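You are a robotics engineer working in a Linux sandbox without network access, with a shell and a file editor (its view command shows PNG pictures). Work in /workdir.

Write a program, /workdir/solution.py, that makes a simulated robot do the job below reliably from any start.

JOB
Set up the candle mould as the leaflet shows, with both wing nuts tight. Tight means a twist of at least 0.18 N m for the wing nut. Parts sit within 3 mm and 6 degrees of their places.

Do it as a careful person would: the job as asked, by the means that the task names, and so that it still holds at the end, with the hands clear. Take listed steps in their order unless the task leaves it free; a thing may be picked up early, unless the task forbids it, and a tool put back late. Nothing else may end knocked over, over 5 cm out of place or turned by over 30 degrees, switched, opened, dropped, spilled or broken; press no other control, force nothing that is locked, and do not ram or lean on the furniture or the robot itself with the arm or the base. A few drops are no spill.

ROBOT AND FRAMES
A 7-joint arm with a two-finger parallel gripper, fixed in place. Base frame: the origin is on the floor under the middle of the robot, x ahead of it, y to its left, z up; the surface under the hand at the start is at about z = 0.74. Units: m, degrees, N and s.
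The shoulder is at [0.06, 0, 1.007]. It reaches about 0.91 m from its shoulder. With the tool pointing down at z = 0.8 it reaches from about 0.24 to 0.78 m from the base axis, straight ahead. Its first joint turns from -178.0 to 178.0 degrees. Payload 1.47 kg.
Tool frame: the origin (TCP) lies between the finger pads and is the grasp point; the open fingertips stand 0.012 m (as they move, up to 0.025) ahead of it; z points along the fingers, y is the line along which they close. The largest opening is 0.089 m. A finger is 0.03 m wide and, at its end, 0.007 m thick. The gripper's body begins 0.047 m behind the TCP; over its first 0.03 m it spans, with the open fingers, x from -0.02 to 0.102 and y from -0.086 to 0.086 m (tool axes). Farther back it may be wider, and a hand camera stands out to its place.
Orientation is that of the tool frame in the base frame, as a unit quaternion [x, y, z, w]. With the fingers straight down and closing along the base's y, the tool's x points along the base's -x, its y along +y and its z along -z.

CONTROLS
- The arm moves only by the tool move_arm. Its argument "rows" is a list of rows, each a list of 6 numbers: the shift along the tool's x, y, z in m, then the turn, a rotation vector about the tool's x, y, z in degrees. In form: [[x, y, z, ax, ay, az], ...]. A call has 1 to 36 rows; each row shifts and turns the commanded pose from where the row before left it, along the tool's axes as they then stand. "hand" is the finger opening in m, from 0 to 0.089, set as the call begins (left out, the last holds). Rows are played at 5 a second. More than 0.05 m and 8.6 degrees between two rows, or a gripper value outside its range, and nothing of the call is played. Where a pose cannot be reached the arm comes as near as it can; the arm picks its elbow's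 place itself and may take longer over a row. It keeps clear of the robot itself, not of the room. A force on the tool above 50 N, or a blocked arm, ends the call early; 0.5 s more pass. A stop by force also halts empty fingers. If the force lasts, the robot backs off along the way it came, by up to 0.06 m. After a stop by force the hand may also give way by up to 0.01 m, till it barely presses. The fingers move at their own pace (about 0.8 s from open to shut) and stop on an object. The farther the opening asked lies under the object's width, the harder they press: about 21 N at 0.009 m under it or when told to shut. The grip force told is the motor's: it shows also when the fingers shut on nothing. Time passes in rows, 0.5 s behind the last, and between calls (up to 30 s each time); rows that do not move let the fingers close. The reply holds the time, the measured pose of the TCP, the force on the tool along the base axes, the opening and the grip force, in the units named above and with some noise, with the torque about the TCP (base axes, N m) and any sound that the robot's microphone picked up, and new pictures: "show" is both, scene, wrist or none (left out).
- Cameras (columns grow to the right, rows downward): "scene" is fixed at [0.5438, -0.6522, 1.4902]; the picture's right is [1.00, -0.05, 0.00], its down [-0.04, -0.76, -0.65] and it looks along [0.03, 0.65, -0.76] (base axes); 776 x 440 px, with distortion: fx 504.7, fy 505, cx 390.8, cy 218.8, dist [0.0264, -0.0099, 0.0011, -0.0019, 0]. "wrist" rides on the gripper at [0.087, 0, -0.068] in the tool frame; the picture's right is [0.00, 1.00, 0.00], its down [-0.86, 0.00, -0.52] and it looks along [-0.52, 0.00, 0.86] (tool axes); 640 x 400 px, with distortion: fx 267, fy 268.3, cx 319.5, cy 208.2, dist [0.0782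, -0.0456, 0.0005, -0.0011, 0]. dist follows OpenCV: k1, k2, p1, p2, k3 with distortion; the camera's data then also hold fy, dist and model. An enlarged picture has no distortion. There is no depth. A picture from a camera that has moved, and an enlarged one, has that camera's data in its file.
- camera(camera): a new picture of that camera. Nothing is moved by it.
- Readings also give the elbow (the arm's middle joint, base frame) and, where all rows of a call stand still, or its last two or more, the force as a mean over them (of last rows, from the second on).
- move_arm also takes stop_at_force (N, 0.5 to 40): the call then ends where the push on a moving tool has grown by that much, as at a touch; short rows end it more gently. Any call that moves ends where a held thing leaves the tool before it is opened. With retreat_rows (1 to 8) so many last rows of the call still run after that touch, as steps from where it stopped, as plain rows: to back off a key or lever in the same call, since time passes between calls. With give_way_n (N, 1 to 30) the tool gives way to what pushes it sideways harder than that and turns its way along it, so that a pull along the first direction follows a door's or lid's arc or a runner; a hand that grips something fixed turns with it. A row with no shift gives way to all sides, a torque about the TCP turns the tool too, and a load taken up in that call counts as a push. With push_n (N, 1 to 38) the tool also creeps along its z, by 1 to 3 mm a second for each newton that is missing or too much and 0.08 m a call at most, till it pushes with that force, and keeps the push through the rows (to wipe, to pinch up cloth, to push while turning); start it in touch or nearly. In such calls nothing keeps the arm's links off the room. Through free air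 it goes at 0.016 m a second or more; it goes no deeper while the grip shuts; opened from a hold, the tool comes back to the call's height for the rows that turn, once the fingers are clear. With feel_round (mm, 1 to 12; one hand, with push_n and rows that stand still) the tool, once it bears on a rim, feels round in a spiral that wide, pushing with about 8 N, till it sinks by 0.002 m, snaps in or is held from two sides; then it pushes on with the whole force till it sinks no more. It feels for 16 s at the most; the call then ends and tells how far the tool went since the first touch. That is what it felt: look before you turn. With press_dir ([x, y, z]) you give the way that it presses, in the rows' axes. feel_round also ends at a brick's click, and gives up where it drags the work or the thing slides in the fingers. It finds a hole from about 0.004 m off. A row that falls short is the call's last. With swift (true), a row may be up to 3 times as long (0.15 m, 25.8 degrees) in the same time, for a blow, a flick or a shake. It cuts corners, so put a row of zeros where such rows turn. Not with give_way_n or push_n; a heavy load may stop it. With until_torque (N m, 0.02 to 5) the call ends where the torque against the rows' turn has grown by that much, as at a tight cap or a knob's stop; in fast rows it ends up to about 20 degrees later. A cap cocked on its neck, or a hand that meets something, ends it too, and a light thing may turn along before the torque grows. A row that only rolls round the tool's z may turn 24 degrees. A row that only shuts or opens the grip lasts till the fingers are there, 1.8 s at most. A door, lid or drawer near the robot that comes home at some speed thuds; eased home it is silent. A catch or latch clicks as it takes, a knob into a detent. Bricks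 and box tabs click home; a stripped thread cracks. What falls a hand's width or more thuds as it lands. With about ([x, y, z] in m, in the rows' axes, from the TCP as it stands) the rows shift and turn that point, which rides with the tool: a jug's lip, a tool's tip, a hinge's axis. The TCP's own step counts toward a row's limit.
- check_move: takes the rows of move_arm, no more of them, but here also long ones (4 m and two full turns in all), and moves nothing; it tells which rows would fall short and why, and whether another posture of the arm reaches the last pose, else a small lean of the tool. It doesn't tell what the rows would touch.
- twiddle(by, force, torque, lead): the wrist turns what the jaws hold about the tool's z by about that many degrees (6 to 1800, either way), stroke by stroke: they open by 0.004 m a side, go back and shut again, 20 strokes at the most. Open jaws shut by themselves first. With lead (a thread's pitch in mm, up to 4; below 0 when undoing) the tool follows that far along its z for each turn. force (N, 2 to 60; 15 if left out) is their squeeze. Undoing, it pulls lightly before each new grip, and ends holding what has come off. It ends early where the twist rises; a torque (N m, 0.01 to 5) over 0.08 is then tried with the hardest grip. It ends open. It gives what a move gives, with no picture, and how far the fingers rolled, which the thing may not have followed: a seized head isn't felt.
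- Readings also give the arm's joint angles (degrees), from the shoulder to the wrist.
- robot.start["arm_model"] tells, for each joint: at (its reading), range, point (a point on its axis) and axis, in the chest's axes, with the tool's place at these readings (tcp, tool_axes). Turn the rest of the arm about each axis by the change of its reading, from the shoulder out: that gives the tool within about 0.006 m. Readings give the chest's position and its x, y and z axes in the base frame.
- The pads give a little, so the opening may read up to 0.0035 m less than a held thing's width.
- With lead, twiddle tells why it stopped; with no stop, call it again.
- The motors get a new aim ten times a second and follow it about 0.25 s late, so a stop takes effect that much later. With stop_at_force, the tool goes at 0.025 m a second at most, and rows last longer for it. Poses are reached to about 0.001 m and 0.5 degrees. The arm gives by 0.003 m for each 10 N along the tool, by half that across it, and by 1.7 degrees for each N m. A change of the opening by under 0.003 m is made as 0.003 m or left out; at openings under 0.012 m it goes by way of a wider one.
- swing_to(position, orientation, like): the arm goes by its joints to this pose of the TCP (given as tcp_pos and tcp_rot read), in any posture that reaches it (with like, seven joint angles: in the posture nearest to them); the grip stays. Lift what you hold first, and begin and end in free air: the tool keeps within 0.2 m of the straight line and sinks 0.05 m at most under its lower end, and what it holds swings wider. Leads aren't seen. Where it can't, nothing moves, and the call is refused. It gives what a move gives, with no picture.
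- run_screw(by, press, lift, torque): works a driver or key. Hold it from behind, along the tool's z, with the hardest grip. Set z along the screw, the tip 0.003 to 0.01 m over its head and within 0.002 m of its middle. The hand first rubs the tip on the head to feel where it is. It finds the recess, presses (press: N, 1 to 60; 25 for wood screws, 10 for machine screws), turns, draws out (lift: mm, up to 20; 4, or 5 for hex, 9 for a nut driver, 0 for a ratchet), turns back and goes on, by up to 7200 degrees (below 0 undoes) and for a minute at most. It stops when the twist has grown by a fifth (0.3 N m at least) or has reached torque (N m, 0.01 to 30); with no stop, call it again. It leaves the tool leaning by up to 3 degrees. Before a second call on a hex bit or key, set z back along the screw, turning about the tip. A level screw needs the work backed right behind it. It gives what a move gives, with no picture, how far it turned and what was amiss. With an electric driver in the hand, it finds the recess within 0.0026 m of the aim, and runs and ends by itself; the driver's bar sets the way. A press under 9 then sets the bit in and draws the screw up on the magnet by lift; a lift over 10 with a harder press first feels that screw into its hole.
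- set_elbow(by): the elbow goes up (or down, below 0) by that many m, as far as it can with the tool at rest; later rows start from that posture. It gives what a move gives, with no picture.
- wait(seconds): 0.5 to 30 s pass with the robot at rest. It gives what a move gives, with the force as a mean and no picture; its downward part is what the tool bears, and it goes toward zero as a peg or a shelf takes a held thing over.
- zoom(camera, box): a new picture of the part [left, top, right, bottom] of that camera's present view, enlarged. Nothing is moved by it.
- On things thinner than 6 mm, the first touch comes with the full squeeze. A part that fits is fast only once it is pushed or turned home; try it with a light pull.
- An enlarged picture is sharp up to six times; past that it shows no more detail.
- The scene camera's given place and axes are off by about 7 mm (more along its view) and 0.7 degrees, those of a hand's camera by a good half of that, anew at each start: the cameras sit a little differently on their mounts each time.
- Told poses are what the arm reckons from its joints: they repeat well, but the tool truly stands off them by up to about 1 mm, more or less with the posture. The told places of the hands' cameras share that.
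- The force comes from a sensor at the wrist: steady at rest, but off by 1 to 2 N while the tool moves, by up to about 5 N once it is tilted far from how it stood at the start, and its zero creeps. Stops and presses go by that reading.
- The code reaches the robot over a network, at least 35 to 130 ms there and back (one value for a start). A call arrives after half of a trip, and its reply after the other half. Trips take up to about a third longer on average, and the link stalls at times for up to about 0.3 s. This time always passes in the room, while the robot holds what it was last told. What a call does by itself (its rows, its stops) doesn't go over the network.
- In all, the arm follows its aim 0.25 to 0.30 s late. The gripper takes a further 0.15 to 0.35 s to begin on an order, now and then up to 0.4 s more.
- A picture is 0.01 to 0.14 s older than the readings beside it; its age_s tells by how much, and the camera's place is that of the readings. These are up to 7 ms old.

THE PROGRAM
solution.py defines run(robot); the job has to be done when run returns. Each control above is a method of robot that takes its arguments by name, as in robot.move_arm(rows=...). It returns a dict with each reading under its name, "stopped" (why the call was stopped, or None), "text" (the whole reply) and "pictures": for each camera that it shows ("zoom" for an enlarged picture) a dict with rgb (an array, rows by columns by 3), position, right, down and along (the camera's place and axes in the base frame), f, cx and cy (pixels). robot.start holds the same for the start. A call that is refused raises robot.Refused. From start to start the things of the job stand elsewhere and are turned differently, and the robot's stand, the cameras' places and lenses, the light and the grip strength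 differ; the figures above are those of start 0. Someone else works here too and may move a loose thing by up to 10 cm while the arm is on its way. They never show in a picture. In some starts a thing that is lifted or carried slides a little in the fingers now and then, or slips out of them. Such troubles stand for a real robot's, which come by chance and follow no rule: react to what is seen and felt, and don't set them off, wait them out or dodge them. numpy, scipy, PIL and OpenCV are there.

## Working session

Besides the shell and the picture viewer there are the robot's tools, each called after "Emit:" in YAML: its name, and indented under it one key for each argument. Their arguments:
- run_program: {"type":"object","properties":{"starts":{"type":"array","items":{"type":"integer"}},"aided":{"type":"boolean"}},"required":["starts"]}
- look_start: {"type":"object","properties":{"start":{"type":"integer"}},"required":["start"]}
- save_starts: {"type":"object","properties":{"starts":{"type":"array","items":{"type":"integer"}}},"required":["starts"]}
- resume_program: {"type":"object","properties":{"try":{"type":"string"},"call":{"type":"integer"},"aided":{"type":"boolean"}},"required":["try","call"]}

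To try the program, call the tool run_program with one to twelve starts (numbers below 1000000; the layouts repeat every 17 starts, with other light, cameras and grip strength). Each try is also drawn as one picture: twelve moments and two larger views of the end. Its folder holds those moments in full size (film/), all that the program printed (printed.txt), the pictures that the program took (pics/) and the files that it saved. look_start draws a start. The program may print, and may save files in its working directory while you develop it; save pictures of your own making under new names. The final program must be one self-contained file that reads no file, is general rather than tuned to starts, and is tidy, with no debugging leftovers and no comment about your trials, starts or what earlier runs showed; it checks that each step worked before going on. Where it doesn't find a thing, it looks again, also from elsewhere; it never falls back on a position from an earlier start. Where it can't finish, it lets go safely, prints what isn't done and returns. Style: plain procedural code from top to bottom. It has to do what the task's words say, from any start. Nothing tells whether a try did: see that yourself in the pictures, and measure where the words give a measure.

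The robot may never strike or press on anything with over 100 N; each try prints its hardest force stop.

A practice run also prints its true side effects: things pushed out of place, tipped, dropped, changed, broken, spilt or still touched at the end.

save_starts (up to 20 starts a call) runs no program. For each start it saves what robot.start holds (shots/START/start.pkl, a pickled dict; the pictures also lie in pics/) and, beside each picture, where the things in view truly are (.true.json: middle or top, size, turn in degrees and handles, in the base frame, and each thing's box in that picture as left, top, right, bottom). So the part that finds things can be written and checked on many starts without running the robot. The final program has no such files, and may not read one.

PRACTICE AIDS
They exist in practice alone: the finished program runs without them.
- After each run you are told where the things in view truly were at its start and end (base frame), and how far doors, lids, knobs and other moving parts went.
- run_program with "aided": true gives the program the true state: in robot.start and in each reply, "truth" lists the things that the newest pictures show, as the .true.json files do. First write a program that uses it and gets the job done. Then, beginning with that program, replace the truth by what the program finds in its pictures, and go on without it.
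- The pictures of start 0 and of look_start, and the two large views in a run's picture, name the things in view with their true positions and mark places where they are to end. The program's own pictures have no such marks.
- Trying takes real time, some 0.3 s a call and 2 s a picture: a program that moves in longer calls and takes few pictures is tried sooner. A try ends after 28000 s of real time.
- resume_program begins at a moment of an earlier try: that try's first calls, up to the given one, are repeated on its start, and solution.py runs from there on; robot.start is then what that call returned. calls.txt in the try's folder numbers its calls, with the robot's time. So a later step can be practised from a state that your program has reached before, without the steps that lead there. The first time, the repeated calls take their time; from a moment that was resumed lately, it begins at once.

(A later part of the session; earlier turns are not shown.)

```bash
cd /workdir && cat src/c_motion.py src/d_plan.py
```

```text
# ---------------------------------------------------------------- the arm's posture and room

def posture(T):
    """The arm with its elbow up at the tool poses T: its stretch, its last three joints, elbow and wrist."""
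    x, z, tcp = T[..., :3, 0], T[..., :3, 2], T[..., :3, 3] - SHOULDER
    offset = unit(np.cross(z, np.cross(UP, tcp)))
    for _ in range(6):
        wrist = tcp - 0.247 * z - 0.076 * offset
        stretch, out = norm(wrist, axis=-1, keepdims=True), unit(wrist)
        side = unit(np.cross(UP, out))
        along = np.minimum((0.2977 ** 2 - 0.3512 ** 2 + stretch ** 2) / (2 * stretch), 0.2977)
        elbow = along * out + np.sqrt(np.maximum(0.2977 ** 2 - along ** 2, 0)) * np.cross(out, side)
        forearm = unit(unit(wrist - elbow) + 0.226 * np.cross(side, unit(wrist - elbow)))
        hinge = unit(np.cross(forearm, z))
        settled = (offset * np.cross(z, hinge)).sum(-1)
        offset = unit(offset + 2 * np.cross(z, hinge))
    return dict(stretch=stretch[..., 0], swivel=angle(side, hinge, forearm), bend=settled * angle(forearm, z, hinge),
                roll=angle(offset, x, z), elbow=elbow + SHOULDER, wrist=wrist + SHOULDER)


def strain(T):
    """How awkward the tool poses are for the arm; 100 or more where it cannot take them."""
    arm = posture(T)
    shares = [(arm['stretch'] - 0.58) / 0.065, (0.33 - arm['stretch']) / 0.1, abs(arm['swivel']) / 125,
              (35 - arm['bend'] + np.minimum(abs(arm['swivel']), 45) / 6) / 29, abs(arm['roll']) / 160]
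    return sum(np.maximum(share, 0) ** 4 + 100 * (share > 1) for share in shares)


def height_map(margin, *but):
    """The tops of all things over a grid on the table, widened by margin.
    The base and the block count at their last places while they are being looked for."""
    heights = np.zeros((360, 500), np.float32)
    sought = [(MODELS[name], t['last']) for name, t in THINGS.items()
              if not t['onto'] and t['pose'] is None and t['last'] is not None]
    for m, pose in covering(*but) + sought:
        P = apply(pose, m['fine'])
        np.maximum.at(heights, map_cells(P), P[:, 2])
    size = 2 * round(margin / MAP_CELL) + 1
    return cv2.dilate(heights, cv2.getStructuringElement(cv2.MORPH_ELLIPSE, (size, size)))


def map_cells(P):
    return (np.clip(P[..., 0] / MAP_CELL, 0, 359).astype(int),
            np.clip(P[..., 1] / MAP_CELL + 250, 0, 499).astype(int))


def load_points():
    """Points on the thing in the hand, in the tool frame: a list of one set or of none."""
    held = S['held']
    return [apply(held['pose'], MODELS[THINGS[held['name']]['kind']]['coarse'])] if held else []


def body_points(T, width, load=()):
    """Points on the hand, on its load (given in the tool frame) and under the forearm, for each pose."""
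    arm = posture(T)
    spine = [arm['wrist'] + t * (arm['elbow'] - arm['wrist']) for t in np.arange(0, 0.7, 0.07)]
    spine += [arm['wrist'] + t * (T[:, :3, 3] - 0.247 * T[:, :3, 2] - arm['wrist']) for t in (0.33, 0.67, 1)]
    under = [(x, y, -np.sqrt(0.058 ** 2 - x * x - y * y)) for x in np.arange(-4, 5) * 0.0125
             for y in np.arange(-4, 5) * 0.0125 if np.hypot(x, y) < 0.058]
    forearm = (np.stack(spine, 1)[:, :, None] + under).reshape(len(T), -1, 3)
    return np.hstack([apply(T, np.vstack([hand_model(width)['coarse'], *load])), forearm])


def crowding(P, maps):
    """How near each set of points comes to the things; 100 or more where it would touch one."""
    cells, cost = map_cells(P), 0
    for heights, above, weight in zip(maps, (-0.0007, 0.005, 0.012), (100, 1.5, 0.5)):
        count = (P[..., 2] < heights[cells] + above).sum(-1)
        cost = cost + weight * count ** 0.25
    return cost


def room(*but):
    return [height_map(margin, *but) for margin in (0.004, 0.008, 0.02)]


# ---------------------------------------------------------------- moving

def keep(reply):
    S['reply'], S['width'] = reply, reply['gripper_width']
    S['tool'] = shift(*reply['tcp_pos']) @ turn(*Rotation.from_quat(reply['tcp_rot']).as_rotvec(degrees=True))


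def follow(path, **options):
    """Moves the tool through the poses; returns why it stopped early, or None."""
    for first in range(0, len(path), 36):
        poses = [S['aim'], *path[first:first + 36]]
        steps = [inv(a) @ b for a, b in zip(poses, poses[1:])]
        keep(S['robot'].move_arm(rows=[[*T[:3, 3].tolist(), *rotvec(T).tolist()] for T in steps], **options))
        stop = S['reply']['stopped'] or next((key for key in S['reply'] if 'out of reach' in key), None)
        S['aim'] = S['tool'] if stop else poses[-1]
        if stop and 'left the tool' in stop:
            keep(S['robot'].wait(seconds=1))
        if stop:
            return stop
    return None


def line(start, goal, step=0.03, degrees=7.0):
    spin = rotvec(inv(start) @ goal)
    way = goal[:3, 3] - start[:3, 3]
    count = int(max(1, np.ceil(norm(way) / step), np.ceil(norm(spin) / degrees)))
    return [placed(start @ turn(*spin * t), start[:3, 3] + way * t) for t in np.arange(1, count + 1) / count]


def glide(path, **options):
    """Moves through free air and comes to rest; the reading then trims the commanded pose's estimate."""
    stop = follow([*path, path[-1]], **options)
    check_grip()
    if stop:
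        if 'out of reach' in stop:
            unwind()
        raise RuntimeError('the arm was stopped on its way: ' + stop)
    error = inv(S['aim']) @ S['tool']
    gain = 0.15 if norm(error[:3, 3]) < 0.002 and norm(rotvec(error)) < 1.5 else 1.0
    S['aim'] = S['aim'] @ shift(*gain * error[:3, 3]) @ turn(*gain * rotvec(error))


def swing_home():
    keep(S['robot'].swing_to(position=HOME[:3, 3].tolist(), orientation=[1, 0, 0, 0], like=[0, 0, 0, 100, 0, 78, 0]))
    S['aim'] = S['tool']


def unwind():
    """Lifts the hand clear, rolling it off its joint's end, and gives the arm its plain posture again."""
    roll = S['reply']['joint angles'][6]
    high = placed(S['aim'] @ turn(z=-roll / 4 * (abs(roll) > 165)), [*S['aim'][:2, 3], HOME[2, 3]])
    follow(within_reach(np.array(line(S['aim'], high))))
    swing_home()


def sink(depth, force, step=0.002, out=UP):
    """Lowers the tool, against the direction out, by depth at most, till it pushes with that force.
    Tells whether it met something."""
    start = S['aim']
    stop = follow(line(start, shift(*-depth * out) @ start, step), stop_at_force=force)
    gone = S['tool'][:3, 3] - start[:3, 3]
    if stop and norm(np.cross(gone, out)) < 0.003:
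        S['aim'] = shift(*(gone @ out) * out) @ start
    return bool(stop)


def rise(height, step=0.02, out=UP, **options):
    glide(within_reach(np.array(line(S['aim'], shift(*height * out) @ S['aim'], step))), **options)


def set_hand(width):
    follow([S['aim']] * 2, hand=float(width))


def check_grip():
    """Raises if the thing in the hand has left it."""
    if S['held'] and S['width'] < S['held']['grip']['shut'] + 0.0012:
        name = S['held']['name']
        THINGS[name]['last'], S['held'] = S['tool'] @ S['held']['pose'], None
        raise RuntimeError(f'the {name} slipped out of the fingers')


def within_reach(path):
    """Draws those poses toward the shoulder for which the arm is too short."""
    for _ in range(3):
        excess = np.maximum(posture(path)['stretch'] - 0.6455, 0)
        path[:, :2, 3] -= excess[:, None] * unit(path[:, :2, 3] - SHOULDER[:2])
    return path


def polar(T):
    """A tool pose as azimuth, radius and height about the shoulder, its lean there, and its roll."""
    heading = azimuth(T[:3, 3])
    local = turn(z=-heading) @ T
    lean = unit(np.cross(-UP, local[:3, 2])) * tilt(local @ turn(x=180))
    roll = rotvec(inv(turn(*lean) @ turn(x=180)) @ local)[2]
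    return np.array([heading, norm(T[:2, 3] - SHOULDER[:2]), T[2, 3], *lean[:2], roll])


def from_polar(heading, radius, height, lean_x, lean_y, roll):
    return (shift(*SHOULDER[:2], height) @ turn(z=heading) @ shift(x=radius) @ turn(lean_x, lean_y)
            @ turn(x=180) @ turn(z=roll))


def sweep(a, b, lane=()):
    """Tool poses round the shoulder from one polar pose to another, by way of the lane's corners."""
    corners = np.array([a[:2], *lane, b[:2]])
    legs = norm(np.diff(corners, axis=0) * [np.radians(corners[:, 1].max()), 1], axis=1)
    along, change = np.cumsum([0, *legs + 1e-6]), b - a
    spin = norm([*change[3:5], abs(change[5]) + abs(change[0])])
    t = np.linspace(0, 1, 1 + int(np.ceil(max(along[-1] / 0.035, spin / 7.5))))
    poses = a + t[:, None] * change
    poses[:, :2] = np.column_stack([np.interp(t * along[-1], along, c) for c in corners.T])
    path = within_reach(np.array([from_polar(*pose) for pose in poses]))
    return path @ np.array([turn(z=np.clip(roll, -159, 159) - roll) for roll in posture(path)['roll']])


def track(goal, load, heights):
    """The way to the goal as seen from above: it rolls the way that the last joint allows,
    and takes a load round other things rather than over them."""
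    a, ends = polar(S['aim']), [polar(goal) + [0, 0, 0, 0, 0, winding] for winding in (0, 360, -360)]
    b = min(ends, key=lambda b: ((abs(np.diff(posture(sweep(a, b))['roll'])) > 180).sum(), abs(b[5] - a[5])))
    if not load:
        return sweep(a, b)
    paths = [sweep(a, b)] + [sweep(a, b, [(heading, radius), (b[0], radius)])
                             for heading in np.linspace(a[0], b[0], 3) for radius in np.arange(0.33, 0.8, 0.04)]
    over = [(heights[map_cells(apply(path[1:], load[0]))] > 0).mean(1) ** 0.5 for path in paths]
    return paths[np.argmin([norm(np.diff(path[:, :3, 3], axis=0), axis=1) @ (1 + 5 * share) + 0.003 * strain(path).sum()
                            for path, share in zip(paths, over)])]


def route(goal, width):
    """The way up, and the way on over all things and down to the goal.
    A load is lifted no sooner than need be, and has room to slide in the fingers."""
    start, load, heights = S['aim'], load_points(), height_map(0.024)
    path = track(goal, load, heights)
    straight = path[:, 2, 3].copy()
    path[:, 2, 3] = straight.min()
    for _ in range(3):
        P = body_points(within_reach(path), width, load)
        lack = (np.maximum(heights[map_cells(P)] + 0.008 * len(load), S['table']) + 0.02 - P[..., 2]).max(1)
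        path[:, 2, 3] = np.minimum(path[:, 2, 3] + np.maximum(lack, 0), max(1.15, start[2, 3]))
    level = maximum_filter1d(path[:, 2, 3], 3)
    if load:
        level[[0, -1]] = np.maximum(level[[0, -1]], straight[[0, -1]])
        path[:, 2, 3] = np.minimum(np.maximum.accumulate(level), np.maximum.accumulate(level[::-1])[::-1])
    else:
        path[:, 2, 3] = np.maximum(straight, level.max())
    poses = [placed(start, [*start[:2, 3], path[0, 2, 3]]), *path[1:-1], placed(goal, [*goal[:2, 3], path[-1, 2, 3]]), goal]
    onward = [T for a, b in zip(poses, poses[1:]) if abs(a - b).max() > 1e-6 for T in line(a, b, 0.04, 8.2)]
    return within_reach(np.array(line(start, poses[0]))), within_reach(np.array(onward or [goal]))


def travel(goal, hand=None):
    """Takes the tool to the goal; the opening changes and the elbow is raised once the hand is clear."""
    up, onward = route(goal, max(S['width'], hand or 0))
    sag = posture(S['aim'])['elbow'][2] - S['reply']['elbow'][2]
    if sag < 0.012 and (hand is None or abs(hand - S['width']) < 0.003):
        glide([*up, *onward])
        return
    if norm(up[-1][:3, 3] - S['aim'][:3, 3]) > 0.001:
        glide(up)
    if sag >= 0.012:
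        keep(S['robot'].set_elbow(by=float(sag) + 0.01))
    glide([*onward, *[goal] * (5 - len(onward))], **({} if hand is None else dict(hand=hand)))


# ---------------------------------------------------------------- choosing grips

def grip(point, heading, pitch, width, depth, aside=0, skew=0, cost=0.0, use='move'):
    """A grip in the thing's frame: the point lies depth behind the fingertips and aside of the pads' middle.
    With a final grip the thing can be put into its place; the others serve to move or turn it first."""
    pose = (shift(*np.array(point) / 1000) @ turn(z=heading) @ turn(y=pitch) @ turn(x=180 + skew)
            @ shift(-aside / 1000, 0, depth / 1000 - reach_of_tips(width / 1000)))
    margin = 7 if use == 'spare' else 10.5 if width == 40 else 16
    return dict(pose=pose, width=width / 1000, open=min(88.5, width + margin) / 1000,
                shut=0.0 if use == 'spare' else max(0, width - 12) / 1000, skew=skew, cost=cost, use=use)


def prism_grips(kind):
    n, grips = SIDES[kind.split()[0]], []
    for heading in range(0, 360, 180 // n if n <= 6 else 15):
        corners = n <= 6 and heading % (360 // n) != 0
        width = 46 / np.cos(np.pi / n) if corners else 46
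        if 'tube' in kind:
            grips += [grip((0, 0, 72), heading, pitch, width, depth, cost=3 * corners + (22 - depth) / 8,
                           use='final' if not corners and abs(pitch) <= 20 and depth > 6 else 'move')
                      for pitch, depth in product([*range(-60, 61, 5), *range(-130, 131, 20)], (22, 14, 6))]
            grips += [grip((0, 0, z), heading, side * pitch, width, depth, cost=3 * corners + (38 - depth) / 8 + more)
                      for (z, more), side, pitch, depth in product(((50, 0), (30, 0), (12, 2)), (-1, 1),
                                                                   range(30, 151, 15), (14, 6))]
            continue
        grips += [grip((0, 0, 10.5), heading, pitch, width, depth, aside,
                       cost=3 * corners + abs(aside) / 16 + (14 - depth) / 10)
                  for pitch in range(-180, 180, 10) for depth, aside in ((14, 0), (6, 0), (5, 7), (5, -7))]
        for pitch, aside in product((-10, -5, 0, 5, 10), (-9, -5, 0, 5, 9)):
            lean = np.sin(np.radians(pitch))
            if not corners and (n <= 6 or abs(aside) < 9):
                grips.append(grip((0, 0, 13), heading, pitch, width, 10.3 - 15 * abs(lean) + aside * lean, aside,
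                                  cost=abs(pitch) / 10 + abs(aside) / 9, use='final'))
    return grips


def grips_for(kind):
    if kind == 'bridge':
        grips = [grip((x, 0, 8 + abs(skew) / 5), heading, pitch, 20, 5 - abs(skew) / 8, 8 * np.sign(pitch), skew,
                      cost=abs(x) / 40 + abs(skew) / 7, use='final' if x == pitch == skew == 0 else 'move')
                 for x, heading, pitch, skew in product((0, -35, 35), (0, 180), range(-30, 31, 10),
                                                        (0, -5, 5, -10, 10, -15, 15))]
        on_edge = [grip((0, 0, 10), heading, 0, 14, 5.5, use='spare') for heading in (0, 180)]
        return grips + [dict(g, pose=shift(z=0.007) @ turn(x=side) @ g['pose']) for g in on_edge for side in (-90, 90)]
    if kind == 'pin':
        return ([grip((0, 0, 82), heading, pitch, 4.8, 16, cost=abs(pitch) / 20, use='final')
                 for heading, pitch in product(range(0, 360, 15), range(-45, 21, 5))]
                + [grip((0, 0, z), heading, side * pitch, 4.8, 3.5, -side * aside,
                        cost=abs(pitch - 95) / 30 + abs(z - 62) / 25, use='final' if side < 0 and z > 40 else 'move')
                   for z, heading, side in product((30, 48, 62, 80), range(0, 360, 15), (-1, 1))
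                   for pitch, aside in ((60, 11.5), (65, 11), (75, 9), (85, 5), (95, 0), (105, -5), (120, -11))])
    if kind == 'nut':
        grips = [grip((0, 0, 12), heading, side * pitch, 40, depth, -side * aside,
                      cost=cost + 2 * (side > 0), use='final' if aside >= 0 else 'move')
                 for heading, side in product((-90, 90), (-1, 1))
                 for pitch, depth, aside, cost in ((0, 9, 0, 0), (20, 5, 0, 1), (60, 5, 8, 1), (70, 5, 6, 0),
                                                   (80, 5, 9, 0.5), (87, 5, 7, 1), (89, 5, -5, 0))]
        return grips + [grip((0, 0, 12), heading, side * (90 + lean), 40, 5.5 - abs(lean) / 40,
                             side * np.clip(lean * 0.6, -9, 9), skew, cost=abs(skew) / 3)
                        for heading, side, lean, skew in product((-90, 90), (-1, 1), range(-40, 51, 10),
                                                                 (0, -4, 4, -8, 8))]
    return prism_grips(kind)


def spare_grips(name):
    """Level pinches on any part of a thing that lies awkwardly, in the base frame.
    A pinch is good if the pads meet the thing opposite each other, well inside their edges and near its middle."""
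    m, grips = MODELS[THINGS[name]['kind']], []
    P = 1000 * apply(THINGS[name]['pose'], m['fine'][::1 + len(m['fine']) // 3000])
    middle, step = P.mean(0), 180 * m['radius']
    x, y = np.linalg.svd(P[:, :2] - middle[:2], full_matrices=False)[2][0]
    for heading, pitch in product(np.degrees(np.arctan2(y, x)) + np.arange(0, 360, 15), range(-50, 51, 10)):
        axes = turn(z=heading) @ turn(y=pitch)
        Q = apply(inv(axes), P - middle)
        for along in np.arange(Q[:, 0].min() - 8, Q[:, 0].max() + 8, step):
            strip = Q[abs(Q[:, 0] - along) < 15]
            for tip in strip[:, 2].max() - np.array([6, 9, 12, 16, 22]):
                part = strip[strip[:, 2] > tip]
                low, high = part[:, 1].min(), part[:, 1].max()
                touch = np.array([part[part[:, 1] < low + 1].mean(0), part[part[:, 1] > high - 1].mean(0)])
                askew = np.ptp(touch, axis=0) @ [1, 0, 2]
                hold = min(15 - abs(touch[:, 0] - along).max(), touch[:, 2].min() - tip)
                if 3 < high - low < 78 and askew < 26 and hold > 2:
                    grips.append(grip(middle + apply(axes, np.array([along, (low + high) / 2, tip])), heading, pitch,
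                                      3 * np.ceil((high - low) / 3), 0, use='spare',
                                      cost=askew / 5 + abs(touch[:, 0].mean()) / 20 + 12 / hold + 2))
    return grips + [dict(g, open=min(0.0885, g['open'] + 0.008), cost=g['cost'] - 2) for g in grips]


def lowest(tools, grip):
    """The height of the open or shut hand's lowest point; its body counts with a margin."""
    corners = np.vstack([hand_model(grip[state])['corners'] for state in ('width', 'open')])
    return (apply(tools, corners)[..., 2] - 0.1 * np.maximum(0, -corners[:, 2])).min(-1)


def way_out(tool, grip):
    """The direction in which the hand leaves a grip: upward or, from a spare one, backward."""
    return -tool[:3, 2] if grip['use'] == 'spare' else UP


def floor_of(name):
    return max(S['table'], corners_of(name)[:, 2].min() - 0.0005)


def pick_options(name, maps, spare=False):
    """The usable grips on the thing where it is, the easiest first; none lifts it into the bridge.
    A nut that has rolled onto one wing is taken with level fingers, which must reach down to that wing."""
    kind, pose, misses = (THINGS[name][key] for key in ('kind', 'pose', 'misses'))
    if 'grips' not in MODELS[kind]:
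        MODELS[kind]['grips'] = grips_for(kind)
    rolled = np.degrees(np.arctan(pose[2, 0] / pose[2, 1])) if kind == 'nut' and abs(pose[2, 1]) > 0.8 else 0
    frame, family = shift(z=-abs(rolled) / 8000) @ pose @ turn(z=-0.96 * rolled), MODELS[kind]['grips']
    if spare:
        frame, family = np.eye(4), spare_grips(name)
    options, roof = [], height_map(0.004, name, *THINGS.keys() - {'bridge'})
    for alike in sorted({(g['width'], g['open'], g['use']) for g in family}):
        grips = [g for g in family if (g['width'], g['open'], g['use']) == alike]
        tools = frame @ np.array([g['pose'] for g in grips])
        lift = np.maximum(0, floor_of(name) + (0 if kind in ('nut', 'pin') else 0.0015) - lowest(tools, grips[0]))
        tools[:, 2, 3] += lift
        lean = 180 - tilt(tools)
        cost = (np.array([g['cost'] for g in grips]) + strain(tools) + (lean / 35) ** 2
                + (800 + 250 * abs(rolled)) * lift + misses * np.random.default_rng(misses).random(len(grips))
                + 100 * ((lean > 62) | (lift > 0.003 - abs(rolled) / 10000) | (abs(tools[:, 2, 1]) > 0.45)))
        order, usable = np.argsort(cost)[:(cost < 100).sum()], []
        while len(order) and len(usable) < 6:
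            some, order = order[:500], order[500:]
            away = np.array([shift(*0.05 * way_out(tool, grips[0])) for tool in tools[some]])
            cost[some] += (np.max([crowding(body_points(T, grips[0]['open']), maps)
                                   for T in (tools[some], away @ tools[some])], axis=0)
                           + crowding(apply(away @ pose, MODELS[kind]['coarse']), [roof]))
            usable += [dict(grips[i], pose=inv(pose) @ tools[i], cost=cost[i]) for i in some if cost[i] < 100]
        options += usable
    return sorted(options, key=lambda g: g['cost'])


def plan_insertion(name, options, maps):
    """The easiest final grip, with the way round that the thing is to sit."""
    thing, plans, bare = THINGS[name], [], [height_map(0, name)]
    period = {'pin': 15, 'nut': 15}.get(thing['kind'], MODELS[thing['kind']]['period'])
    seats = np.array([thing['at'] @ turn(z=yaw) for yaw in range(0, 360, period)])
    for option in [g for g in options if g['use'] == 'final']:
        if any(plan['total'] <= option['cost'] for plan in plans):
            break
        tools = thing['short'] @ THINGS[thing['onto']]['pose'] @ seats @ option['pose']
        cost = (strain(tools) + crowding(body_points(tools, option['open']), maps)
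                + crowding(body_points(tools, option['width']), bare))
        if cost.min() < 100:
            plans.append(dict(option, seat=seats[np.argmin(cost)], total=option['cost'] + cost.min()))
    return min(plans, key=lambda plan: plan['total'], default=None)


def free_spots(name):
    """A few clear places on the table within easy reach."""
    clear = cv2.distanceTransform((height_map(0, name) == 0).astype(np.uint8), cv2.DIST_L2, 5) * MAP_CELL
    P = np.array([apply(turn(z=heading), np.array([radius, 0, 0])) + [*SHOULDER[:2], S['table']]
                  for heading, radius in product(range(-48, 49, 6), (0.36, 0.41, 0.46, 0.51, 0.56, 0.61))])
    P = P[P[:, 0] > 0.38]
    score = (np.minimum(clear[map_cells(P)], 0.15) - 0.05 * norm(P - THINGS[name]['last'][:3, 3], axis=1)
             - 0.2 * abs(norm(P[:, :2] - SHOULDER[:2], axis=1) - 0.48))
    return P[np.argsort(-score)[:4]]


def ways_to_lie(name, option):
    """Turns in which the thing may be set down with this grip, each with a cost. A nut is best stood on its foot,
    or so nearly that it rights itself. From a spare grip a thing is set down as it lay; only a bridge on its edge
    and a nut on its wings are tipped, so that they fall over."""
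    kind, tool = THINGS[name]['kind'], option['pose']
    if option['use'] == 'spare':
        pose = THINGS[name]['last']
        tip = {'bridge': 50 * (abs(pose[2, 2]) < 0.6), 'nut': 30 * (pose[2, 2] < -0.8)}.get(kind, 0)
        return [(pose @ turn(x=degrees), 0) for degrees in {-tip, tip}]
    lies = {'pin': {95.2: 0}, 'nut': {0: 0, 15: 1, 30: 2, 90: 14}, 'bridge': {0: 0}}.get(kind, {0: 0, 90: 8})
    level = turn(z=angle(tool[:3, 1] * [1, 1, 0], np.array([0, -1, 0]), UP))
    return [(turn(y=pitch) @ level, cost) for tip, cost in lies.items() for pitch in {-tip, tip}]


def plan_move(name, options, maps):
    """The easiest way to set the thing down at a free spot, so that it is easier to take from there."""
    m, spots, ways, plans = MODELS[THINGS[name]['kind']], free_spots(name), [], []
    for option in options:
        for rest, cost in ways_to_lie(name, option):
            rest = placed(rest, (0, 0, 0))
            rest = placed(rest, [*-apply(rest, m['middle'])[:2], -apply(rest, m['V'])[:, 2].min()])
            tool = rest @ option['pose']
            if option['use'] == 'spare':
                rest[2, 3] -= min(0, lowest(tool, option))
            if tilt(tool) > 118 and lowest(rest @ option['pose'], option) > -0.001:
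                ways.append((option['cost'] + cost + ((180 - tilt(tool)) / 35) ** 2, option, rest))
    for tried, (cost, option, rest) in enumerate(sorted(ways, key=lambda way: way[0])):
        if tried >= (12 if plans else 60):
            break
        poses = np.array([shift(*p) @ turn(z=azimuth(p) + yaw) @ rest for p in spots for yaw in range(0, 360, 30)])
        tools, load = poses @ option['pose'], [apply(inv(option['pose']), m['coarse'])]
        cost = (cost + strain(tools) + crowding(body_points(tools, option['open'], load), maps)
                + 2 * abs((poses[:, :2, 2] * unit(poses[:, :2, 3] - SHOULDER[:2])).sum(1))
                + np.repeat(np.arange(len(spots)), 12) * 0.1)
        if cost.min() < 100:
            plans.append(dict(option, spot=poses[np.argmin(cost)], total=cost.min()))
    return min(plans, key=lambda plan: plan['total'], default=None)


def plan_for(name):
    """Straight into its place if that is easy, else to a free spot first; None if neither will do.
    A spare grip is for when the usual ones do not reach it or keep missing it."""
    maps, thing = room(name), THINGS[name]
    options = pick_options(name, maps)
    plan = plan_insertion(name, options, maps)
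    patience = 20 if thing['on'] or thing['moved'] else 8 if name in NUTS else 4
    if not plan or plan['cost'] > options[0]['cost'] + patience:
        plan = plan_move(name, options, maps) or plan
    if not plan or thing['misses'] % 4 == 3:
        plan = plan_move(name, pick_options(name, maps, spare=True), maps) or plan
    return plan
```

```bash
cd /workdir && cat src/e_seek.py; grep -E "^ *1(6[2-9]|7[0-9]|8[0-9]|9[0-9]) +[0-9.]+ " runs/032_start175/log.txt | cut -c1-230
```

```text
# ---------------------------------------------------------------- looking

def snap(points=None, margin=0.01):
    """A picture from the wrist camera, enlarged on these points, or of its whole view."""
    box = [0, 0, 640, 400]
    if points is not None:
        lens = dict(S['lens'], tool=S['tool'])
        u = np.clip(project(lens, np.atleast_2d(points)), 0, [640, 400])
        rim = margin * lens['f'] / norm(np.atleast_2d(points).mean(0) - camera_pose(lens)[:3, 3])
        half = np.clip(((np.ptp(u, axis=0) / 2 + rim) / [1.6, 1]).max(), 34, 200) * np.array([1.6, 1])
        middle = np.clip((u.min(0) + u.max(0)) / 2, half, [640, 400] - half)
        box = [int(v) for v in (*middle - half, *middle + half)]
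    view = S['robot'].zoom(camera='wrist', box=box)['pictures']['zoom']
    riders = [(hand_model(S['width']), S['tool'])]
    if S['held']:
        riders.append((MODELS[THINGS[S['held']['name']]['kind']], S['tool'] @ S['held']['pose']))
    return picture_record(view, S['tool'], riders)


def corners_of(name):
    return apply(THINGS[name]['pose'], MODELS[THINGS[name]['kind']]['V'])


def middle_of(name):
    return apply(THINGS[name]['pose'], MODELS[THINGS[name]['kind']]['middle'])


def viewpoint(point, distance, heading, lean):
    T = turn(z=azimuth(point) + heading) @ turn(y=-lean) @ turn(x=180)
    return placed(T, point - apply(T, LENS + distance * np.array([-0.34, 0, 0.94])))


def go_and_see(point, distance=0.22, heading=0, lean=20, name=None):
    """Takes the camera as near to this view of the point as it can get with the arm at ease and nothing in between.
    With a load it keeps farther off."""
    distance += 0.12 * bool(S['held'])
    choices = np.array(list(product((0, 0.05, 0.1), (0, -45, 45, -90, 90), (0, -15, 15, -30, 30))))
    tools = np.array([viewpoint(point, distance + more, heading + aside, lean + dip) for more, aside, dip in choices])
    around = point + 0.012 * np.array([(1, 0, 0), (0, 1, 0), (-1, 0, 0), (0, -1, 0)])
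    blocked = [np.mean(sum(hidden(m, apply(inv(T), eye), apply(inv(T), around)) for m, T in covering(name)) > 0)
               for eye in apply(tools, LENS[None])[:, 0]]
    travel(tools[np.argmin(strain(tools) + crowding(body_points(tools, S['width'], load_points()), room())
                           + abs(choices) @ [15, 0.015, 0.05] + 2.5 * np.array(blocked))])


def riding_on(name):
    return [n for other, t in THINGS.items() if t['on'] == name for n in (other, *riding_on(other))]


def put(name, pose):
    """Notes a thing's new pose; what stands on it goes along."""
    thing = THINGS[name]
    for other in riding_on(name):
        if THINGS[other]['pose'] is not None:
            THINGS[other]['pose'] = pose @ inv(thing['last']) @ THINGS[other]['pose']
    thing.update(pose=pose, last=pose)


def refresh(name, pics, play, span):
    """Fits a thing anew near its noted pose; tells whether the pictures show it there."""
    thing = THINGS[name]
    pose, share = fit(pics, thing['kind'], thing['pose'], play, span, covering(name))
    if share > SEEN:
        put(name, pose)
    return share > SEEN


def out_of_view(name, pics):
    """Whether the pictures show too little of the thing's place to tell if it is there."""
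    return support(pics, THINGS[name]['kind'], THINGS[name]['pose'], covering(name))[1] < 30


def candidates(pics, name, box, rests=None, cell=0.002, count=4):
    """Poses of the thing in the box, the best first, each with the support of the edges that no other thing explains.
    It lies on the box's floor in one of the rests or, without them, in any way and at any height."""
    thing, riders = THINGS[name], riding_on(name)
    kind, covers = thing['kind'], covering(name, *riders)
    pics, fits = [unexplained(pic, covers) for pic in pics], []
    if rests:
        poses = likely_poses(pics, kind, rests, *box, cell, covers, count)
    else:
        poses = likely_poses(pics, kind, MODELS[kind]['leans'], *box, cell,
                             covering(*THINGS.keys() - {'leaflet'}), count)
    for pose in poses:
        pose = nearest_twin(name, pose)
        along = covers + [(m, pose @ inv(thing['last']) @ T) for m, T in covering(*THINGS.keys() - riders)]
        pose, share = fit(pics, kind, pose, ON_TABLE if rests else ANYHOW, 2.5 * cell, along)
        in_view = support(pics, kind, pose, covers)[1] / max(1, support(pics, kind, pose, [])[1])
        fits.append((pose, share * min(1, 0.7 * max(2, len(pics)) * in_view)))
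    return sorted(fits, key=lambda f: -f[1])


def best_poses(pics, name, box, cell, count):
    """Tries each way of lying on the table and, while none fits well, on the mould's plate and in all other ways."""
    m, fits = MODELS[THINGS[name]['kind']], []
    for level in (S['table'], S['table'] + PLATE, None):
        if fits and (fits[0][1] > SURE or box is TABLE_TOP or not m['leans']):
            break
        if level:
            floor = [[x, y, level] for x, y, _ in box]
            fits += [f for rest in m['rests'] for f in candidates(pics, name, floor, [rest], cell, 3)]
        else:
            fits += candidates(pics, name, box, None, cell, count)
        fits.sort(key=lambda f: -f[1])
    return fits


def inspect(name, point):
    """Looks closely and from several sides for the thing round a point; notes it if it is there."""
    kind, pics = THINGS[name]['kind'], []
    radius = MODELS[kind]['radius']
    point = np.array([*point[:2], max(point[2], S['table'] + min(radius, 0.04) - 0.012)])
    for view, hopeless, enough in zip(VIEWS, (0, 0.3, 0.35, 0), (1, SURE, FOUND + 0.05, FOUND)):
        go_and_see(point, 0.17 + radius, *view)
        pics.append(snap(point, radius + 0.025))
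        if len(pics) > 1:
            cell = np.clip(radius / 20, 0.0013, 0.003)
            pose, share = best_poses(pics, name, point + [[-0.022], [0.022]], cell, 16)[0]
            if share > enough:
                put(name, pose)
                refresh(name, pics, (2, 2, 2, 2, 2, 3), 0.0015)
                return True
            if share < hopeless:
                break
    return False


def nearest_twin(name, pose):
    """Of the poses that look alike, the one that suits the job."""
    thing = THINGS[name]
    if 'tube' in thing['kind'] and pose[:3, 2] @ [*unit(pose[:2, 3] - SHOULDER[:2]), -5] > 0:
        return pose @ shift(z=0.08) @ turn(x=180)
    if name == 'bridge' and pose[2, 2] < 0:
        return pose @ shift(z=0.014) @ turn(x=180)
    if name in ('block', 'base') and thing['last'] is not None and pose[:3, 0] @ thing['last'][:3, 0] < 0:
        return pose @ turn(z=180)
    return pose


def survey():
    """Pictures of the whole table, from other places each time."""
    pics, aside = [], (0, 8, -8)[S['surveys'] % 3]
    S['surveys'] += 1
    for heading, radius, lean in np.array([(0, 0.45, 20), (-35, 0.45, 20), (-36, 0.7, 25), (-12, 0.7, 25),
                                           (12, 0.7, 25), (36, 0.7, 25), (38, 0.45, 20)]) + [aside, 0, 0]:
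        T = turn(z=heading) @ turn(y=-lean) @ turn(x=180)
        eye = apply(turn(z=heading), np.array([radius, 0, 1.1])) + [*SHOULDER[:2], 0]
        travel(placed(T, eye - apply(T, LENS)), None if S['held'] else 0.0)
        pics.append(snap())
    return pics


def hints(pics, name, box):
    """Places that are worth a closer look for the thing, the likeliest first."""
    m, places = MODELS[THINGS[name]['kind']], []
    if name not in NUTS or box is not TABLE_TOP:
        fits = best_poses(pics, name, box, np.clip(m['radius'] / 15, 0.002, 0.004), 12)
        places = [apply(pose, m['middle']) for pose, share in fits if share > 0.2][:8]
    apart = []
    for some in (places, blobs(pics, *box, covering(name, *riding_on(name)), 3)):
        for place in some:
            if len(apart) < (2 if some is places else 4) and all(norm(place - other) > 0.018 for other in apart):
                apart.append(place)
    return apart


def seek(name, pics=None):
    """Finds a thing that is not where it was: first round its last place, then on the whole table."""
    thing = THINGS[name]
    thing.update(pose=None, on=None, done=False, moved=False, strayed=True)
    for heading in (0, None, 40, -40):
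        if heading is None or thing['last'] is None:
            box, views, pics = TABLE_TOP, pics or survey(), None
        else:
            point = np.array([*apply(thing['last'], MODELS[thing['kind']]['middle'])[:2], S['table'] + 0.02])
            box, views = point + [[-0.14, -0.14, -0.016], [0.14, 0.14, 0.13]], []
            for aside, lean in VIEWS:
                go_and_see(point, 0.3, heading + aside, lean)
                views.append(snap(point, 0.16))
        if any(inspect(name, place) for place in hints(views, name, box)):
            return
    raise LookupError(f'the {name} was not found')


def find_base(pics):
    """Finds the mould's base, and from views all round it how the camera truly sits on the hand."""
    pose = candidates(pics, 'base', TABLE_TOP, MODELS['base']['rests'], 0.004, 3)[0][0]
    put('base', pose)
    middle, views, results = pose[:3, 3] + 0.04 * UP, list(pics), []
    for heading, lean in ((90, 0), (0, 40), (0, 0), (-90, 20), (-140, 0)):
        travel(viewpoint(middle, 0.28, heading, lean))
        views.append(snap(middle, 0.13))
    for yaw in (0, 180):
        S['mount_error'], fitted = np.eye(4), pose @ turn(z=yaw)
        for span in (0.012, 0.002):
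            fitted, share = fit(views, 'base', fitted, (10, 10, 3, 0.05, 0.05, 10), span, [],
                                mount_play=(5, 5, 5, 0.6, 0.6, 0.6))
        results.append((share, fitted, S['mount_error']))
    share, pose, S['mount_error'] = max(results, key=lambda result: result[0])
    S['table'] = pose[2, 3]
    put('base', pose)
    return share > FOUND


def find_things():
    list_things()
    S.update(mount_error=np.eye(4), table=TABLE)
    for _ in range(3):
        pics = survey()
        if find_base(pics):
            break
    else:
        raise LookupError('the base was not found')
    for name in ('leaflet', 'block', 'bridge', *(f'{s} {part}' for part in ('tube', 'seal') for s in reversed(SIDES))):
        cell = 0.004 if name == 'leaflet' else 0.002
        pose = candidates(pics, name, TABLE_TOP * [1, 1, 0] + S['table'] * UP, MODELS[name]['rests'][:1], cell, 6)[0][0]
        put(name, fit(pics, name, pose, ON_TABLE, 0.004, covering())[0])
        if name == 'block':
            for i, shape in enumerate(SIDES):
                put(f'{shape} pin', THINGS[name]['pose'] @ shift(0.05 * (i - 1), 0, 0.004))
                THINGS[f'{shape} pin']['on'] = name
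    for name in NUTS:
        seek(name, pics)
 162  403.7  refresh base pic56 share 0.75 d[ 0.1 -0.2 -0. ] r[0.  0.  0.1] T[604.3 -48.8 740.4] tilt0.2 yaw-89.8
 162  403.7  refresh six-sided seal pic56 share 0.71 d[ 0.7 -0.5 -3.7] r[-0.   0.4 -0. ] T[ 604.7 -116.7  755.7] tilt0.6 yaw-89.9
 162  403.7  refresh six-sided seal pic56 share 0.72 d[ 0.  -0.1 -0.1] r[-0.1  0.   0. ] T[ 604.7 -116.8  755.6] tilt0.6 yaw-89.8
 162  403.7  < look_over six-sided seal = True [0.0002 0.0001 0.3626]
 162  403.7  > pick square pin {'width': 0.005, 'cost': 0.016, 'total': 0.016}final>seat
 164  409.3    < travel T[471.6 210.5 884.7] tilt180.0 yaw83.9 = None z884.2 err[-0.2  0.6 -0.4] F[-0.4, 0.3, -0.1] w0.0208 g0.0 J[35, 4, -8, 125, 0, 49, -57]
 165  409.3    refresh block pic57 share 0.84 d[ 0.9 -0.1 -0. ] r[ 0. -0.  0.] T[472.4 210.5 740.1] tilt0.0 yaw114.0
 166  409.3    refresh square pin pic58 share 0.86 d[ 0.2 -0.1  0.1] r[0.2 0.4 0. ] T[472.7 210.3 744.2] tilt0.4 yaw114.0
 166  409.3    refresh square pin pic58 share 0.86 d[0. 0. 0.] r[-0. -0. -0.] T[472.7 210.3 744.2] tilt0.4 yaw114.0
 168  412.4    < sink 0.0300 6 0.0050 [   0.    0. 1000.] = False z833.8 err[ 0.1 -0.2 -0.9] F[-0.3, 0.5, 0.2] w0.0208 g0.0 J[40, 10, -13, 128, 3, 42, -59]
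 169  413.8    < set_hand 0.0000 = None z834.6 err[-0.1 -0.  -0.1] F[-0.2, 0.5, 0.0] w0.0048 g20.4 J[40, 10, -13, 128, 3, 42, -59]
 170  415.8  < pick = True 
 170  415.8  > insert square pin T[ 0.  0. 13.] tilt0.0 yaw30.0
 171  420.7    < travel T[603.7 -45.4 903.4] tilt179.2 yaw0.3 = None z902.3 err[ 0.2  0.  -0.9] F[-0.5, 0.2, -0.5] w0.0048 g21.0 J[18, 19, -25, 104, 8, 57, -11]
 172  420.7    < measure_load pic59 = True pic59 share 0.82 d[0.1 0.  0.1] r[ 0.1 -0.1  0.1] T[604.  -47.4 812.2] tilt0.6 yaw30.6 held [ 0.1  0.8 90.1] vs plan [ 0.1  0.8 -0.5] [0.2 0.  0. ]
 172  420.7    refresh square seal pic59 share 0.29 d[ 0.   0.4 -0. ] r[-0.  0.  0.] T[605.2 -46.  756. ] tilt0.9 yaw0.2
 172  420.7    refresh base pic59 share 0.81 d[-1.9 -0.   0.1] r[0.  0.  0.1] T[602.4 -48.8 740.5] tilt0.2 yaw-89.8
 174  422.7    < measure_load pic60 = True pic60 share 0.89 d[ 0.  -0.   0.1] r[0.  0.1 0.2] T[604.  -46.6 793.5] tilt1.2 yaw30.3 held [ 0.8  0.9 89.9] vs plan [ 0.8  0.9 -0.7] [ 0.3  0.4 -0.2]
 174  422.7    refresh square seal pic60 share 0.42 d[0.4 0.4 0. ] r[-0.  0.  0.] T[603.7 -46.1 756.2] tilt0.9 yaw0.3
 176  427.4    < sink 0.0170 4 0.0015 = True z865.9 err[-0.1 -1.4  0. ] F[-0.6, -0.5, -0.5] w0.0048 g20.9 J[18, 21, -24, 108, 9, 51, -11]
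 177  430.2    < sink 0.0202 20 0.0020 = False z856.5 err[ 3.5 -2.2 10.8] F[-1.6, -1.7, 14.7] w0.0048 g20.3 J[17, 22, -24, 108, 11, 49, -11]
 178  430.2    < measure_load pic61 = True pic61 share 0.84 d[ 1.3 -0.   1.4] r[-0.  -0.8 -0. ] T[602.7 -48.8 768.2] tilt3.0 yaw30.1 held [-4.4  1.3 88.2] vs plan [-4.4  1.3 -2.4] [ 0.3 -4.  -0.2]
 179  433.4    < set_hand 0.0208 = None z856.8 err[ 3.2 -2.  11.1] F[-0.2, 0.4, -0.1] w0.0208 g0.2 J[17, 22, -24, 108, 10, 49, -11]
 181  434.8  refresh square seal pic62 share 0.51 d[ 0.2 -0.1  0.1] r[-0.  0.  0.] T[603.8 -46.2 756.3] tilt0.9 yaw0.3
 181  434.8  refresh square pin pic62 share 0.44 d[ 0.3 -3.8  0.2] r[-3.1 -0.1 -0.1] T[603.9 -49.8 769.5] tilt3.8 yaw30.2
 181  434.8  refresh square pin pic62 share 0.44 d[ 0.1 -0.1  0.1] r[-0.  0. -0.] T[604.1 -49.9 769.6] tilt3.8 yaw30.2
 181  434.8  < look_over square pin = True [0.0039 0.0002 3.1793]
 181  434.8  PRINT trying again: the square pin does not sit right
 182  439.5  < travel T[ 566.  -184.6  973.4] tilt135.0 yaw74.9 = None z974.8 err[ 0.7 -0.4  1.1] F[0.0, 0.0, -0.4] w0.0208 g0.1 J[-25, 25, -14, 90, 45, 90, -125]
 184  445.8  < travel T[495.1  41.9 973.4] tilt135.0 yaw-40.1 = None z974.1 err[-0.  -0.3  0.6] F[-1.4, -0.3, -0.4] w0.0208 g0.0 J[-13, -22, 29, 147, -48, 35, 93]
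 185  445.8  refresh base pic64 share 0.63 d[ 0.6 -1.5  0. ] r[-0.  -0.1  0.1] T[603.  -50.3 740.6] tilt0.2 yaw-89.7
 186  448.9  < travel T[545.5 -42.5 895.1] tilt160.0 yaw-5.0 = None z895.7 err[0.  0.1 0.5] F[-0.9, -0.1, -0.3] w0.0208 g0.1 J[-4, -1, 0, 139, 0, 22, 0]
 187  448.9  refresh base pic65 share 0.64 d[-0.5 -1.2 -0.2] r[-0.  0.  0.] T[602.5 -51.5 740.4] tilt0.2 yaw-89.7
 187  448.9  refresh square seal pic65 share 0.70 d[-1.5  0.4  1.7] r[ 0.9  1.8 -0.1] T[602.4 -48.5 757.8] tilt1.1 yaw0.3
 187  448.9  refresh square seal pic65 share 0.70 d[-0.1  0.   0. ] r[ 0.1  0.2 -0. ] T[602.3 -48.5 757.9] tilt1.3 yaw0.2
 187  448.9  < look_over square seal = True [0.0030 0.0025 1.1967]
 187  448.9  PRINT trying again: the square seal does not sit right
 188  452.1  < travel T[ 480.4 -120.9  973.3] tilt135.0 yaw29.6 = None z973.7 err[-0.1  0.   0.3] F[-0.8, -0.5, -1.0] w0.0208 g0.0 J[3, -22, -30, 147, 48, 35, -92]
 190  458.2  < travel T[ 595.2   42.2 1004.2] tilt150.0 yaw-85.4 = None z1004.4 err[ 0.1 -0.5  0.2] F[-1.3, 0.7, 0.1] w0.0208 g0.2 J[3, 16, 15, 94, -33, 80, 112]
 191  458.2  refresh base pic67 share 0.63 d[ 0.5  1.6 -0. ] r[-0.  -0.   0.1] T[603.  -49.9 740.4] tilt0.2 yaw-89.6
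 192  462.9  < travel T[ 546.2 -105.4  894.4] tilt160.0 yaw-12.2 = None z894.2 err[-0.2 -0.1 -0.1] F[-0.9, 0.0, -0.7] w0.0208 g0.0 J[-17, 0, 5, 137, 0, 22, 0]
 193  462.9  refresh base pic68 share 0.83 d[-0.7  1.5 -0.6] r[ 0.   0.  -0.2] T[602.3 -48.4 739.8] tilt0.2 yaw-89.8
 193  462.9  refresh six-sided seal pic68 share 0.71 d[-0.2 -0.2  2.2] r[-0.4 -0.1  0.1] T[ 602.5 -116.7  757.1] tilt0.6 yaw-89.7
 193  462.9  refresh six-sided seal pic68 share 0.70 d[-0.  -0.1  0.3] r[-0.3  0.  -0.1] T[ 602.4 -116.8  757.4] tilt0.9 yaw-89.8
 193  462.9  < look_over six-sided seal = True [0.0004 0.0026 0.7835]
 193  462.9  > press six-sided seal 22
 194  466.0    < travel T[ 602.4 -116.8  847. ] tilt180.0 yaw-72.2 = None z847.2 err[0.6 0.2 0.2] F[-0.6, 0.3, 0.0] w0.0 g17.4 J[-13, 23, 1, 105, -1, 50, 61]
 196  469.2    < sink 0.0200 4 0.0030 = True z804.0 err[0.  0.4 0. ] F[-0.5, 0.0, 0.8] w0.0 g17.5 J[-13, 28, 1, 107, -1, 44, 61]
```

```bash
cd /workdir && grep -E "^ *([0-9]|1[0-9]|2[0-5]) +[0-9.]+ " runs/032_start175/log.txt | grep -v travel | cut -c1-230 | head -20; echo ...; grep -E "^ *(1[0-5][0-9]|16[0-1]) +[0-9.]+ " runs/032_start175/log.txt | grep -v "travel" | cut -c1-230
```

```text
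  15   21.6  > find_base [pic1 pic2 pic3 pic4]
  25   39.9  < find_base = True T[602.6 -48.6 740.1] tilt0.1 yaw-89.8 mount [-0.6  3.8 -2.9] [ 0.23  0.26 -0.1 ]
  25   39.9  > seek first nut [pic1 pic2 pic3 pic4]
  25   39.9    < hints [pic1 pic2 pic3 pic4] first nut arr = [[ 494.  -280.   740.1] [ 624.  -246.   740.1] [ 480.  -250.   740.1]] 
...
 100  285.0      refresh square seal pic37 share 0.71 d[0.  0.  0.6] r[ 0.3 -0.2 -0. ] T[ 467.3 -453.1  740.9] tilt0.4 yaw31.6
 100  285.0      < inspect square seal [ 467.5 -453.6  745.9] = True pic37 share 0.71 d[0.  0.  0.6] r[ 0.3 -0.2 -0. ] T[ 467.3 -453.1  740.9] tilt0.4 yaw31.6 -> T[ 467.3 -453.1  740.9] tilt0.4 yaw31.6 TRUE [605.  18. 768.] [ 468.
 100  285.0  > pick square seal {'width': 0.046, 'cost': 0.519, 'total': 4.383}final>seat
 102  291.0    refresh square seal pic38 share 0.76 d[-0.1 -0.1 -0.1] r[-0.   0.  -0.1] T[ 467.1 -453.2  740.7] tilt0.4 yaw31.5
 102  291.0    refresh square seal pic38 share 0.75 d[-0.   0.1 -0.1] r[ 0.  0. -0.] T[ 467.1 -453.2  740.6] tilt0.4 yaw31.5
 104  294.1    < sink 0.0300 6 0.0050 [   0.    0. 1000.] = False z767.3 err[ 0.5  0.6 -0.5] F[-0.1, -0.1, 0.2] w0.0628 g0.1 J[-36, 38, -13, 99, 12, 38, 2]
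 105  295.5    < set_hand 0.0340 = None z767.3 err[ 0.6  1.  -0.5] F[-0.1, 0.7, 0.4] w0.0449 g21.8 J[-36, 38, -13, 99, 12, 38, 2]
 106  297.4  < pick = True 
 106  297.4  > insert square seal T[ 0.  0. 15.] tilt0.0 yaw90.0
 108  304.1    < measure_load pic39 = True pic39 share 0.60 d[-0.  -0.2  0.1] r[-0.3  0.1  0. ] T[603.6 -49.5 793.3] tilt0.5 yaw0.1 held [-0.1  1.2 27. ] vs plan [ 1.   1.2 -0.2] [-0.2  0.4  0.3]
 108  304.1    refresh base pic39 share 0.67 d[-1.3 -0.1 -0.1] r[-0.   0.   0.2] T[602.9 -49.7 740.2] tilt0.4 yaw-89.8
 110  305.9    < measure_load pic40 = True pic40 share 0.71 d[ 0.  -0.2  0.1] r[-0.2 -0.  -0. ] T[602.8 -49.3 772.6] tilt0.7 yaw0.2 held [-0.2  1.2 26.9] vs plan [ 0.9  1.2 -0.2] [-0.2  0.2  0.3]
 110  305.9    refresh base pic40 share 0.61 d[-0.   0.1 -0.1] r[0. 0. 0.] T[602.9 -49.7 740.1] tilt0.4 yaw-89.8
 112  309.8    < sink 0.0112 4 0.0015 = True z786.9 err[0.2 1.3 0. ] F[0.1, 0.4, 0.2] w0.0444 g21.4 J[0, 28, -3, 110, -4, 40, 89]
 113  309.8    < measure_load pic41 = True pic41 share 0.69 d[ 0.  -0.1  0. ] r[-0.1 -0.  -0. ] T[603.3 -48.6 760.3] tilt0.2 yaw0.1 held [ 0.1  1.  26.7] vs plan [ 1.2  1.  -0.4] [-0.3  0.2  0.3]
 114  312.4    < set_hand 0.0620 = None z787.3 err[-0.3  0.3  0.4] F[-0.2, 0.1, 0.1] w0.0619 g0.1 J[0, 28, -3, 110, -4, 40, 89]
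 116  313.8  refresh base pic42 share 0.56 d[-0.2 -0.2  0.1] r[-0.  0. -0.] T[602.6 -49.9 740.2] tilt0.4 yaw-89.8
 116  313.8  refresh square seal pic42 share 0.76 d[ 0.3  1.9 -0.2] r[ 0.6 -0.1  0.1] T[603.  -48.1 759.9] tilt0.9 yaw0.2
 116  313.8  refresh square seal pic42 share 0.76 d[ 0.   0.1 -0.1] r[ 0.1 -0.  -0. ] T[603.1 -48.  759.9] tilt0.9 yaw0.2
 116  313.8  < look_over square seal = True [0.0020 0.0046 0.6748]
 116  313.8  > press square seal 22
 120  320.1    < sink 0.0200 4 0.0030 = True z807.7 err[1.  0.2 0. ] F[0.4, 0.1, 0.5] w0.0 g17.0 J[-6, 26, 1, 109, -1, 44, 55]
 124  325.1  refresh base pic43 share 0.61 d[-0.3 -0.8  0.2] r[-0.   0.  -0.2] T[602.3 -50.7 740.4] tilt0.4 yaw-90.1
 124  325.1  refresh square seal pic43 share 0.68 d[ 0.4  0.3 -3.9] r[-1.2 -0.9  0. ] T[603.2 -48.5 756.1] tilt0.8 yaw0.0
 124  325.1  refresh square seal pic43 share 0.68 d[-0.   0.1 -0.1] r[ 0.1 -0.  -0. ] T[603.2 -48.4 756. ] tilt0.8 yaw0.0
 124  325.1  < look_over square seal = True [0.0024 0.0006 1.1366]
 124  325.1  > pick six-sided seal {'width': 0.046, 'cost': 1.196, 'total': 4.807}final>seat
 127  330.0    refresh six-sided seal pic44 share 0.73 d[0.9 2.8 0. ] r[ 0. -0.  1.] T[ 498.3 -130.   740.1] tilt0.0 yaw54.3
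 127  330.0    refresh six-sided seal pic44 share 0.73 d[-0. -0.  0.] r[0. 0. 0.] T[ 498.3 -130.   740.2] tilt0.0 yaw54.3
 129  333.1    < sink 0.0300 6 0.0050 [   0.    0. 1000.] = False z768.6 err[ 0.3 -0.9  0.2] F[-0.3, 0.1, 0.1] w0.0619 g0.1 J[-13, 17, -6, 133, 24, 29, 86]
 130  334.5    < set_hand 0.0340 = None z769.1 err[ 0.3 -0.9  0.7] F[-0.2, 0.1, 1.4] w0.0424 g17.1 J[-13, 17, -6, 133, 24, 29, 86]
 131  336.5  < pick = True 
 131  336.5  > insert six-sided seal T[68.  0. 15.] tilt0.0 yaw0.0
 133  344.2    < measure_load pic45 = True pic45 share 0.66 d[0. 0. 0.] r[ 0.  -0.1  0.1] T[ 603.2 -119.   793.5] tilt0.4 yaw-90.4 held [ 1.6  1.3 28.5] vs plan [-0.7  1.3  0.2] [0.1 0.4 0.2]
 133  344.2    refresh base pic45 share 0.42 d[ 0.1 -0.2  0.2] r[-0.  -0.  -0.2] T[602.4 -50.9 740.6] tilt0.4 yaw-90.2
 135  345.8    < measure_load pic46 = True pic46 share 0.68 d[0.  0.5 0.2] r[ 0.4 -0.  -0. ] T[ 602.4 -119.9  773.1] tilt0.2 yaw-90.5 held [ 1.2  1.1 28.6] vs plan [-1.   1.1  0.3] [0.1 0.1 0.2]
 135  345.8    refresh base pic46 share 0.37 d[0.4 0.1 0.4] r[-0.  -0.  -0.2] T[602.8 -50.8 741. ] tilt0.3 yaw-90.4
 135  345.8    refresh base pic46 share 0.37 d[0.4 0.1 0.4] r[-0.  -0.  -0.2] T[602.8 -50.8 741. ] tilt0.3 yaw-90.4
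 135  345.8    > seek base
 144  372.1      < hints [pic47 pic48 pic49 pic50] base arr = [[602.6 -48.9 811.2] [630.7 -27.2 740.1] [632.7 -83.2 740.1] [576.7 -85.2 740.1]] 
 148  381.3      refresh base pic52 share 0.76 d[-0.   0.1  1. ] r[-0.1  0.2  0. ] T[601.7 -48.  741.1] tilt0.2 yaw-89.7
 148  381.3      < inspect base [602.6 -48.9 811.2] = True pic52 share 0.76 d[-0.   0.1  1. ] r[-0.1  0.2  0. ] T[601.7 -48.  741.1] tilt0.2 yaw-89.7 -> T[601.7 -48.  741.1] tilt0.2 yaw-89.7 TRUE [605. -50. 810.]
 150  387.2    < measure_load pic53 = True pic53 share 0.66 d[-0. -0. -0.] r[-0.  0.  0.] T[ 601.  -115.8  773.7] tilt0.4 yaw-89.7 held [ 1.1  1.  29. ] vs plan [-1.2  1.   0.7] [ 0.2 -0.1  0.2]
 150  387.2    refresh base pic53 share 0.43 d[ 2.3 -0.5  0.1] r[ 0.  -0.  -0.1] T[604.  -48.5 741.2] tilt0.2 yaw-89.8
 152  391.3    < sink 0.0112 4 0.0015 = True z787.3 err[ 0.6 -0.4  0. ] F[1.9, -1.0, -2.4] w0.0424 g17.4 J[18, 32, -29, 109, 8, 39, -103]
 153  391.3    < measure_load pic54 = True pic54 share 0.65 d[-0.  -0.1 -0. ] r[-0.1  0.  -0. ] T[ 604.5 -116.4  759. ] tilt0.4 yaw-89.9 held [ 1.5  0.8 28.5] vs plan [-0.8  0.8  0.2] [0.2 0.5 0.4]
 154  393.7    < set_hand 0.0620 = None z787.7 err[ 0.4 -0.3  0.4] F[-0.5, 0.2, 0.2] w0.0624 g0.0 J[18, 32, -29, 109, 8, 39, -103]
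 156  395.1  refresh base pic55 share 0.74 d[ 0.2 -0.1 -0.8] r[ 0.1  0.  -0.1] T[604.2 -48.6 740.4] tilt0.2 yaw-89.9
 156  395.1  refresh six-sided seal pic55 share 0.70 d[-0.5  0.5  1.6] r[ 0.1 -0.1  0.1] T[ 603.8 -116.1  759.3] tilt0.2 yaw-89.9
 156  395.1  refresh six-sided seal pic55 share 0.70 d[-0.  0.  0.] r[-0.  0. -0.] T[ 603.8 -116.1  759.4] tilt0.2 yaw-89.9
 156  395.1  < look_over six-sided seal = True [0.0007 0.0039 0.1287]
 156  395.1  > press six-sided seal 22
 158  398.9    < sink 0.0200 4 0.0030 = True z806.5 err[0.5 0.4 0. ] F[-0.4, 0.1, -0.1] w0.0 g18.3 J[9, 30, -24, 106, 16, 46, -113]
```

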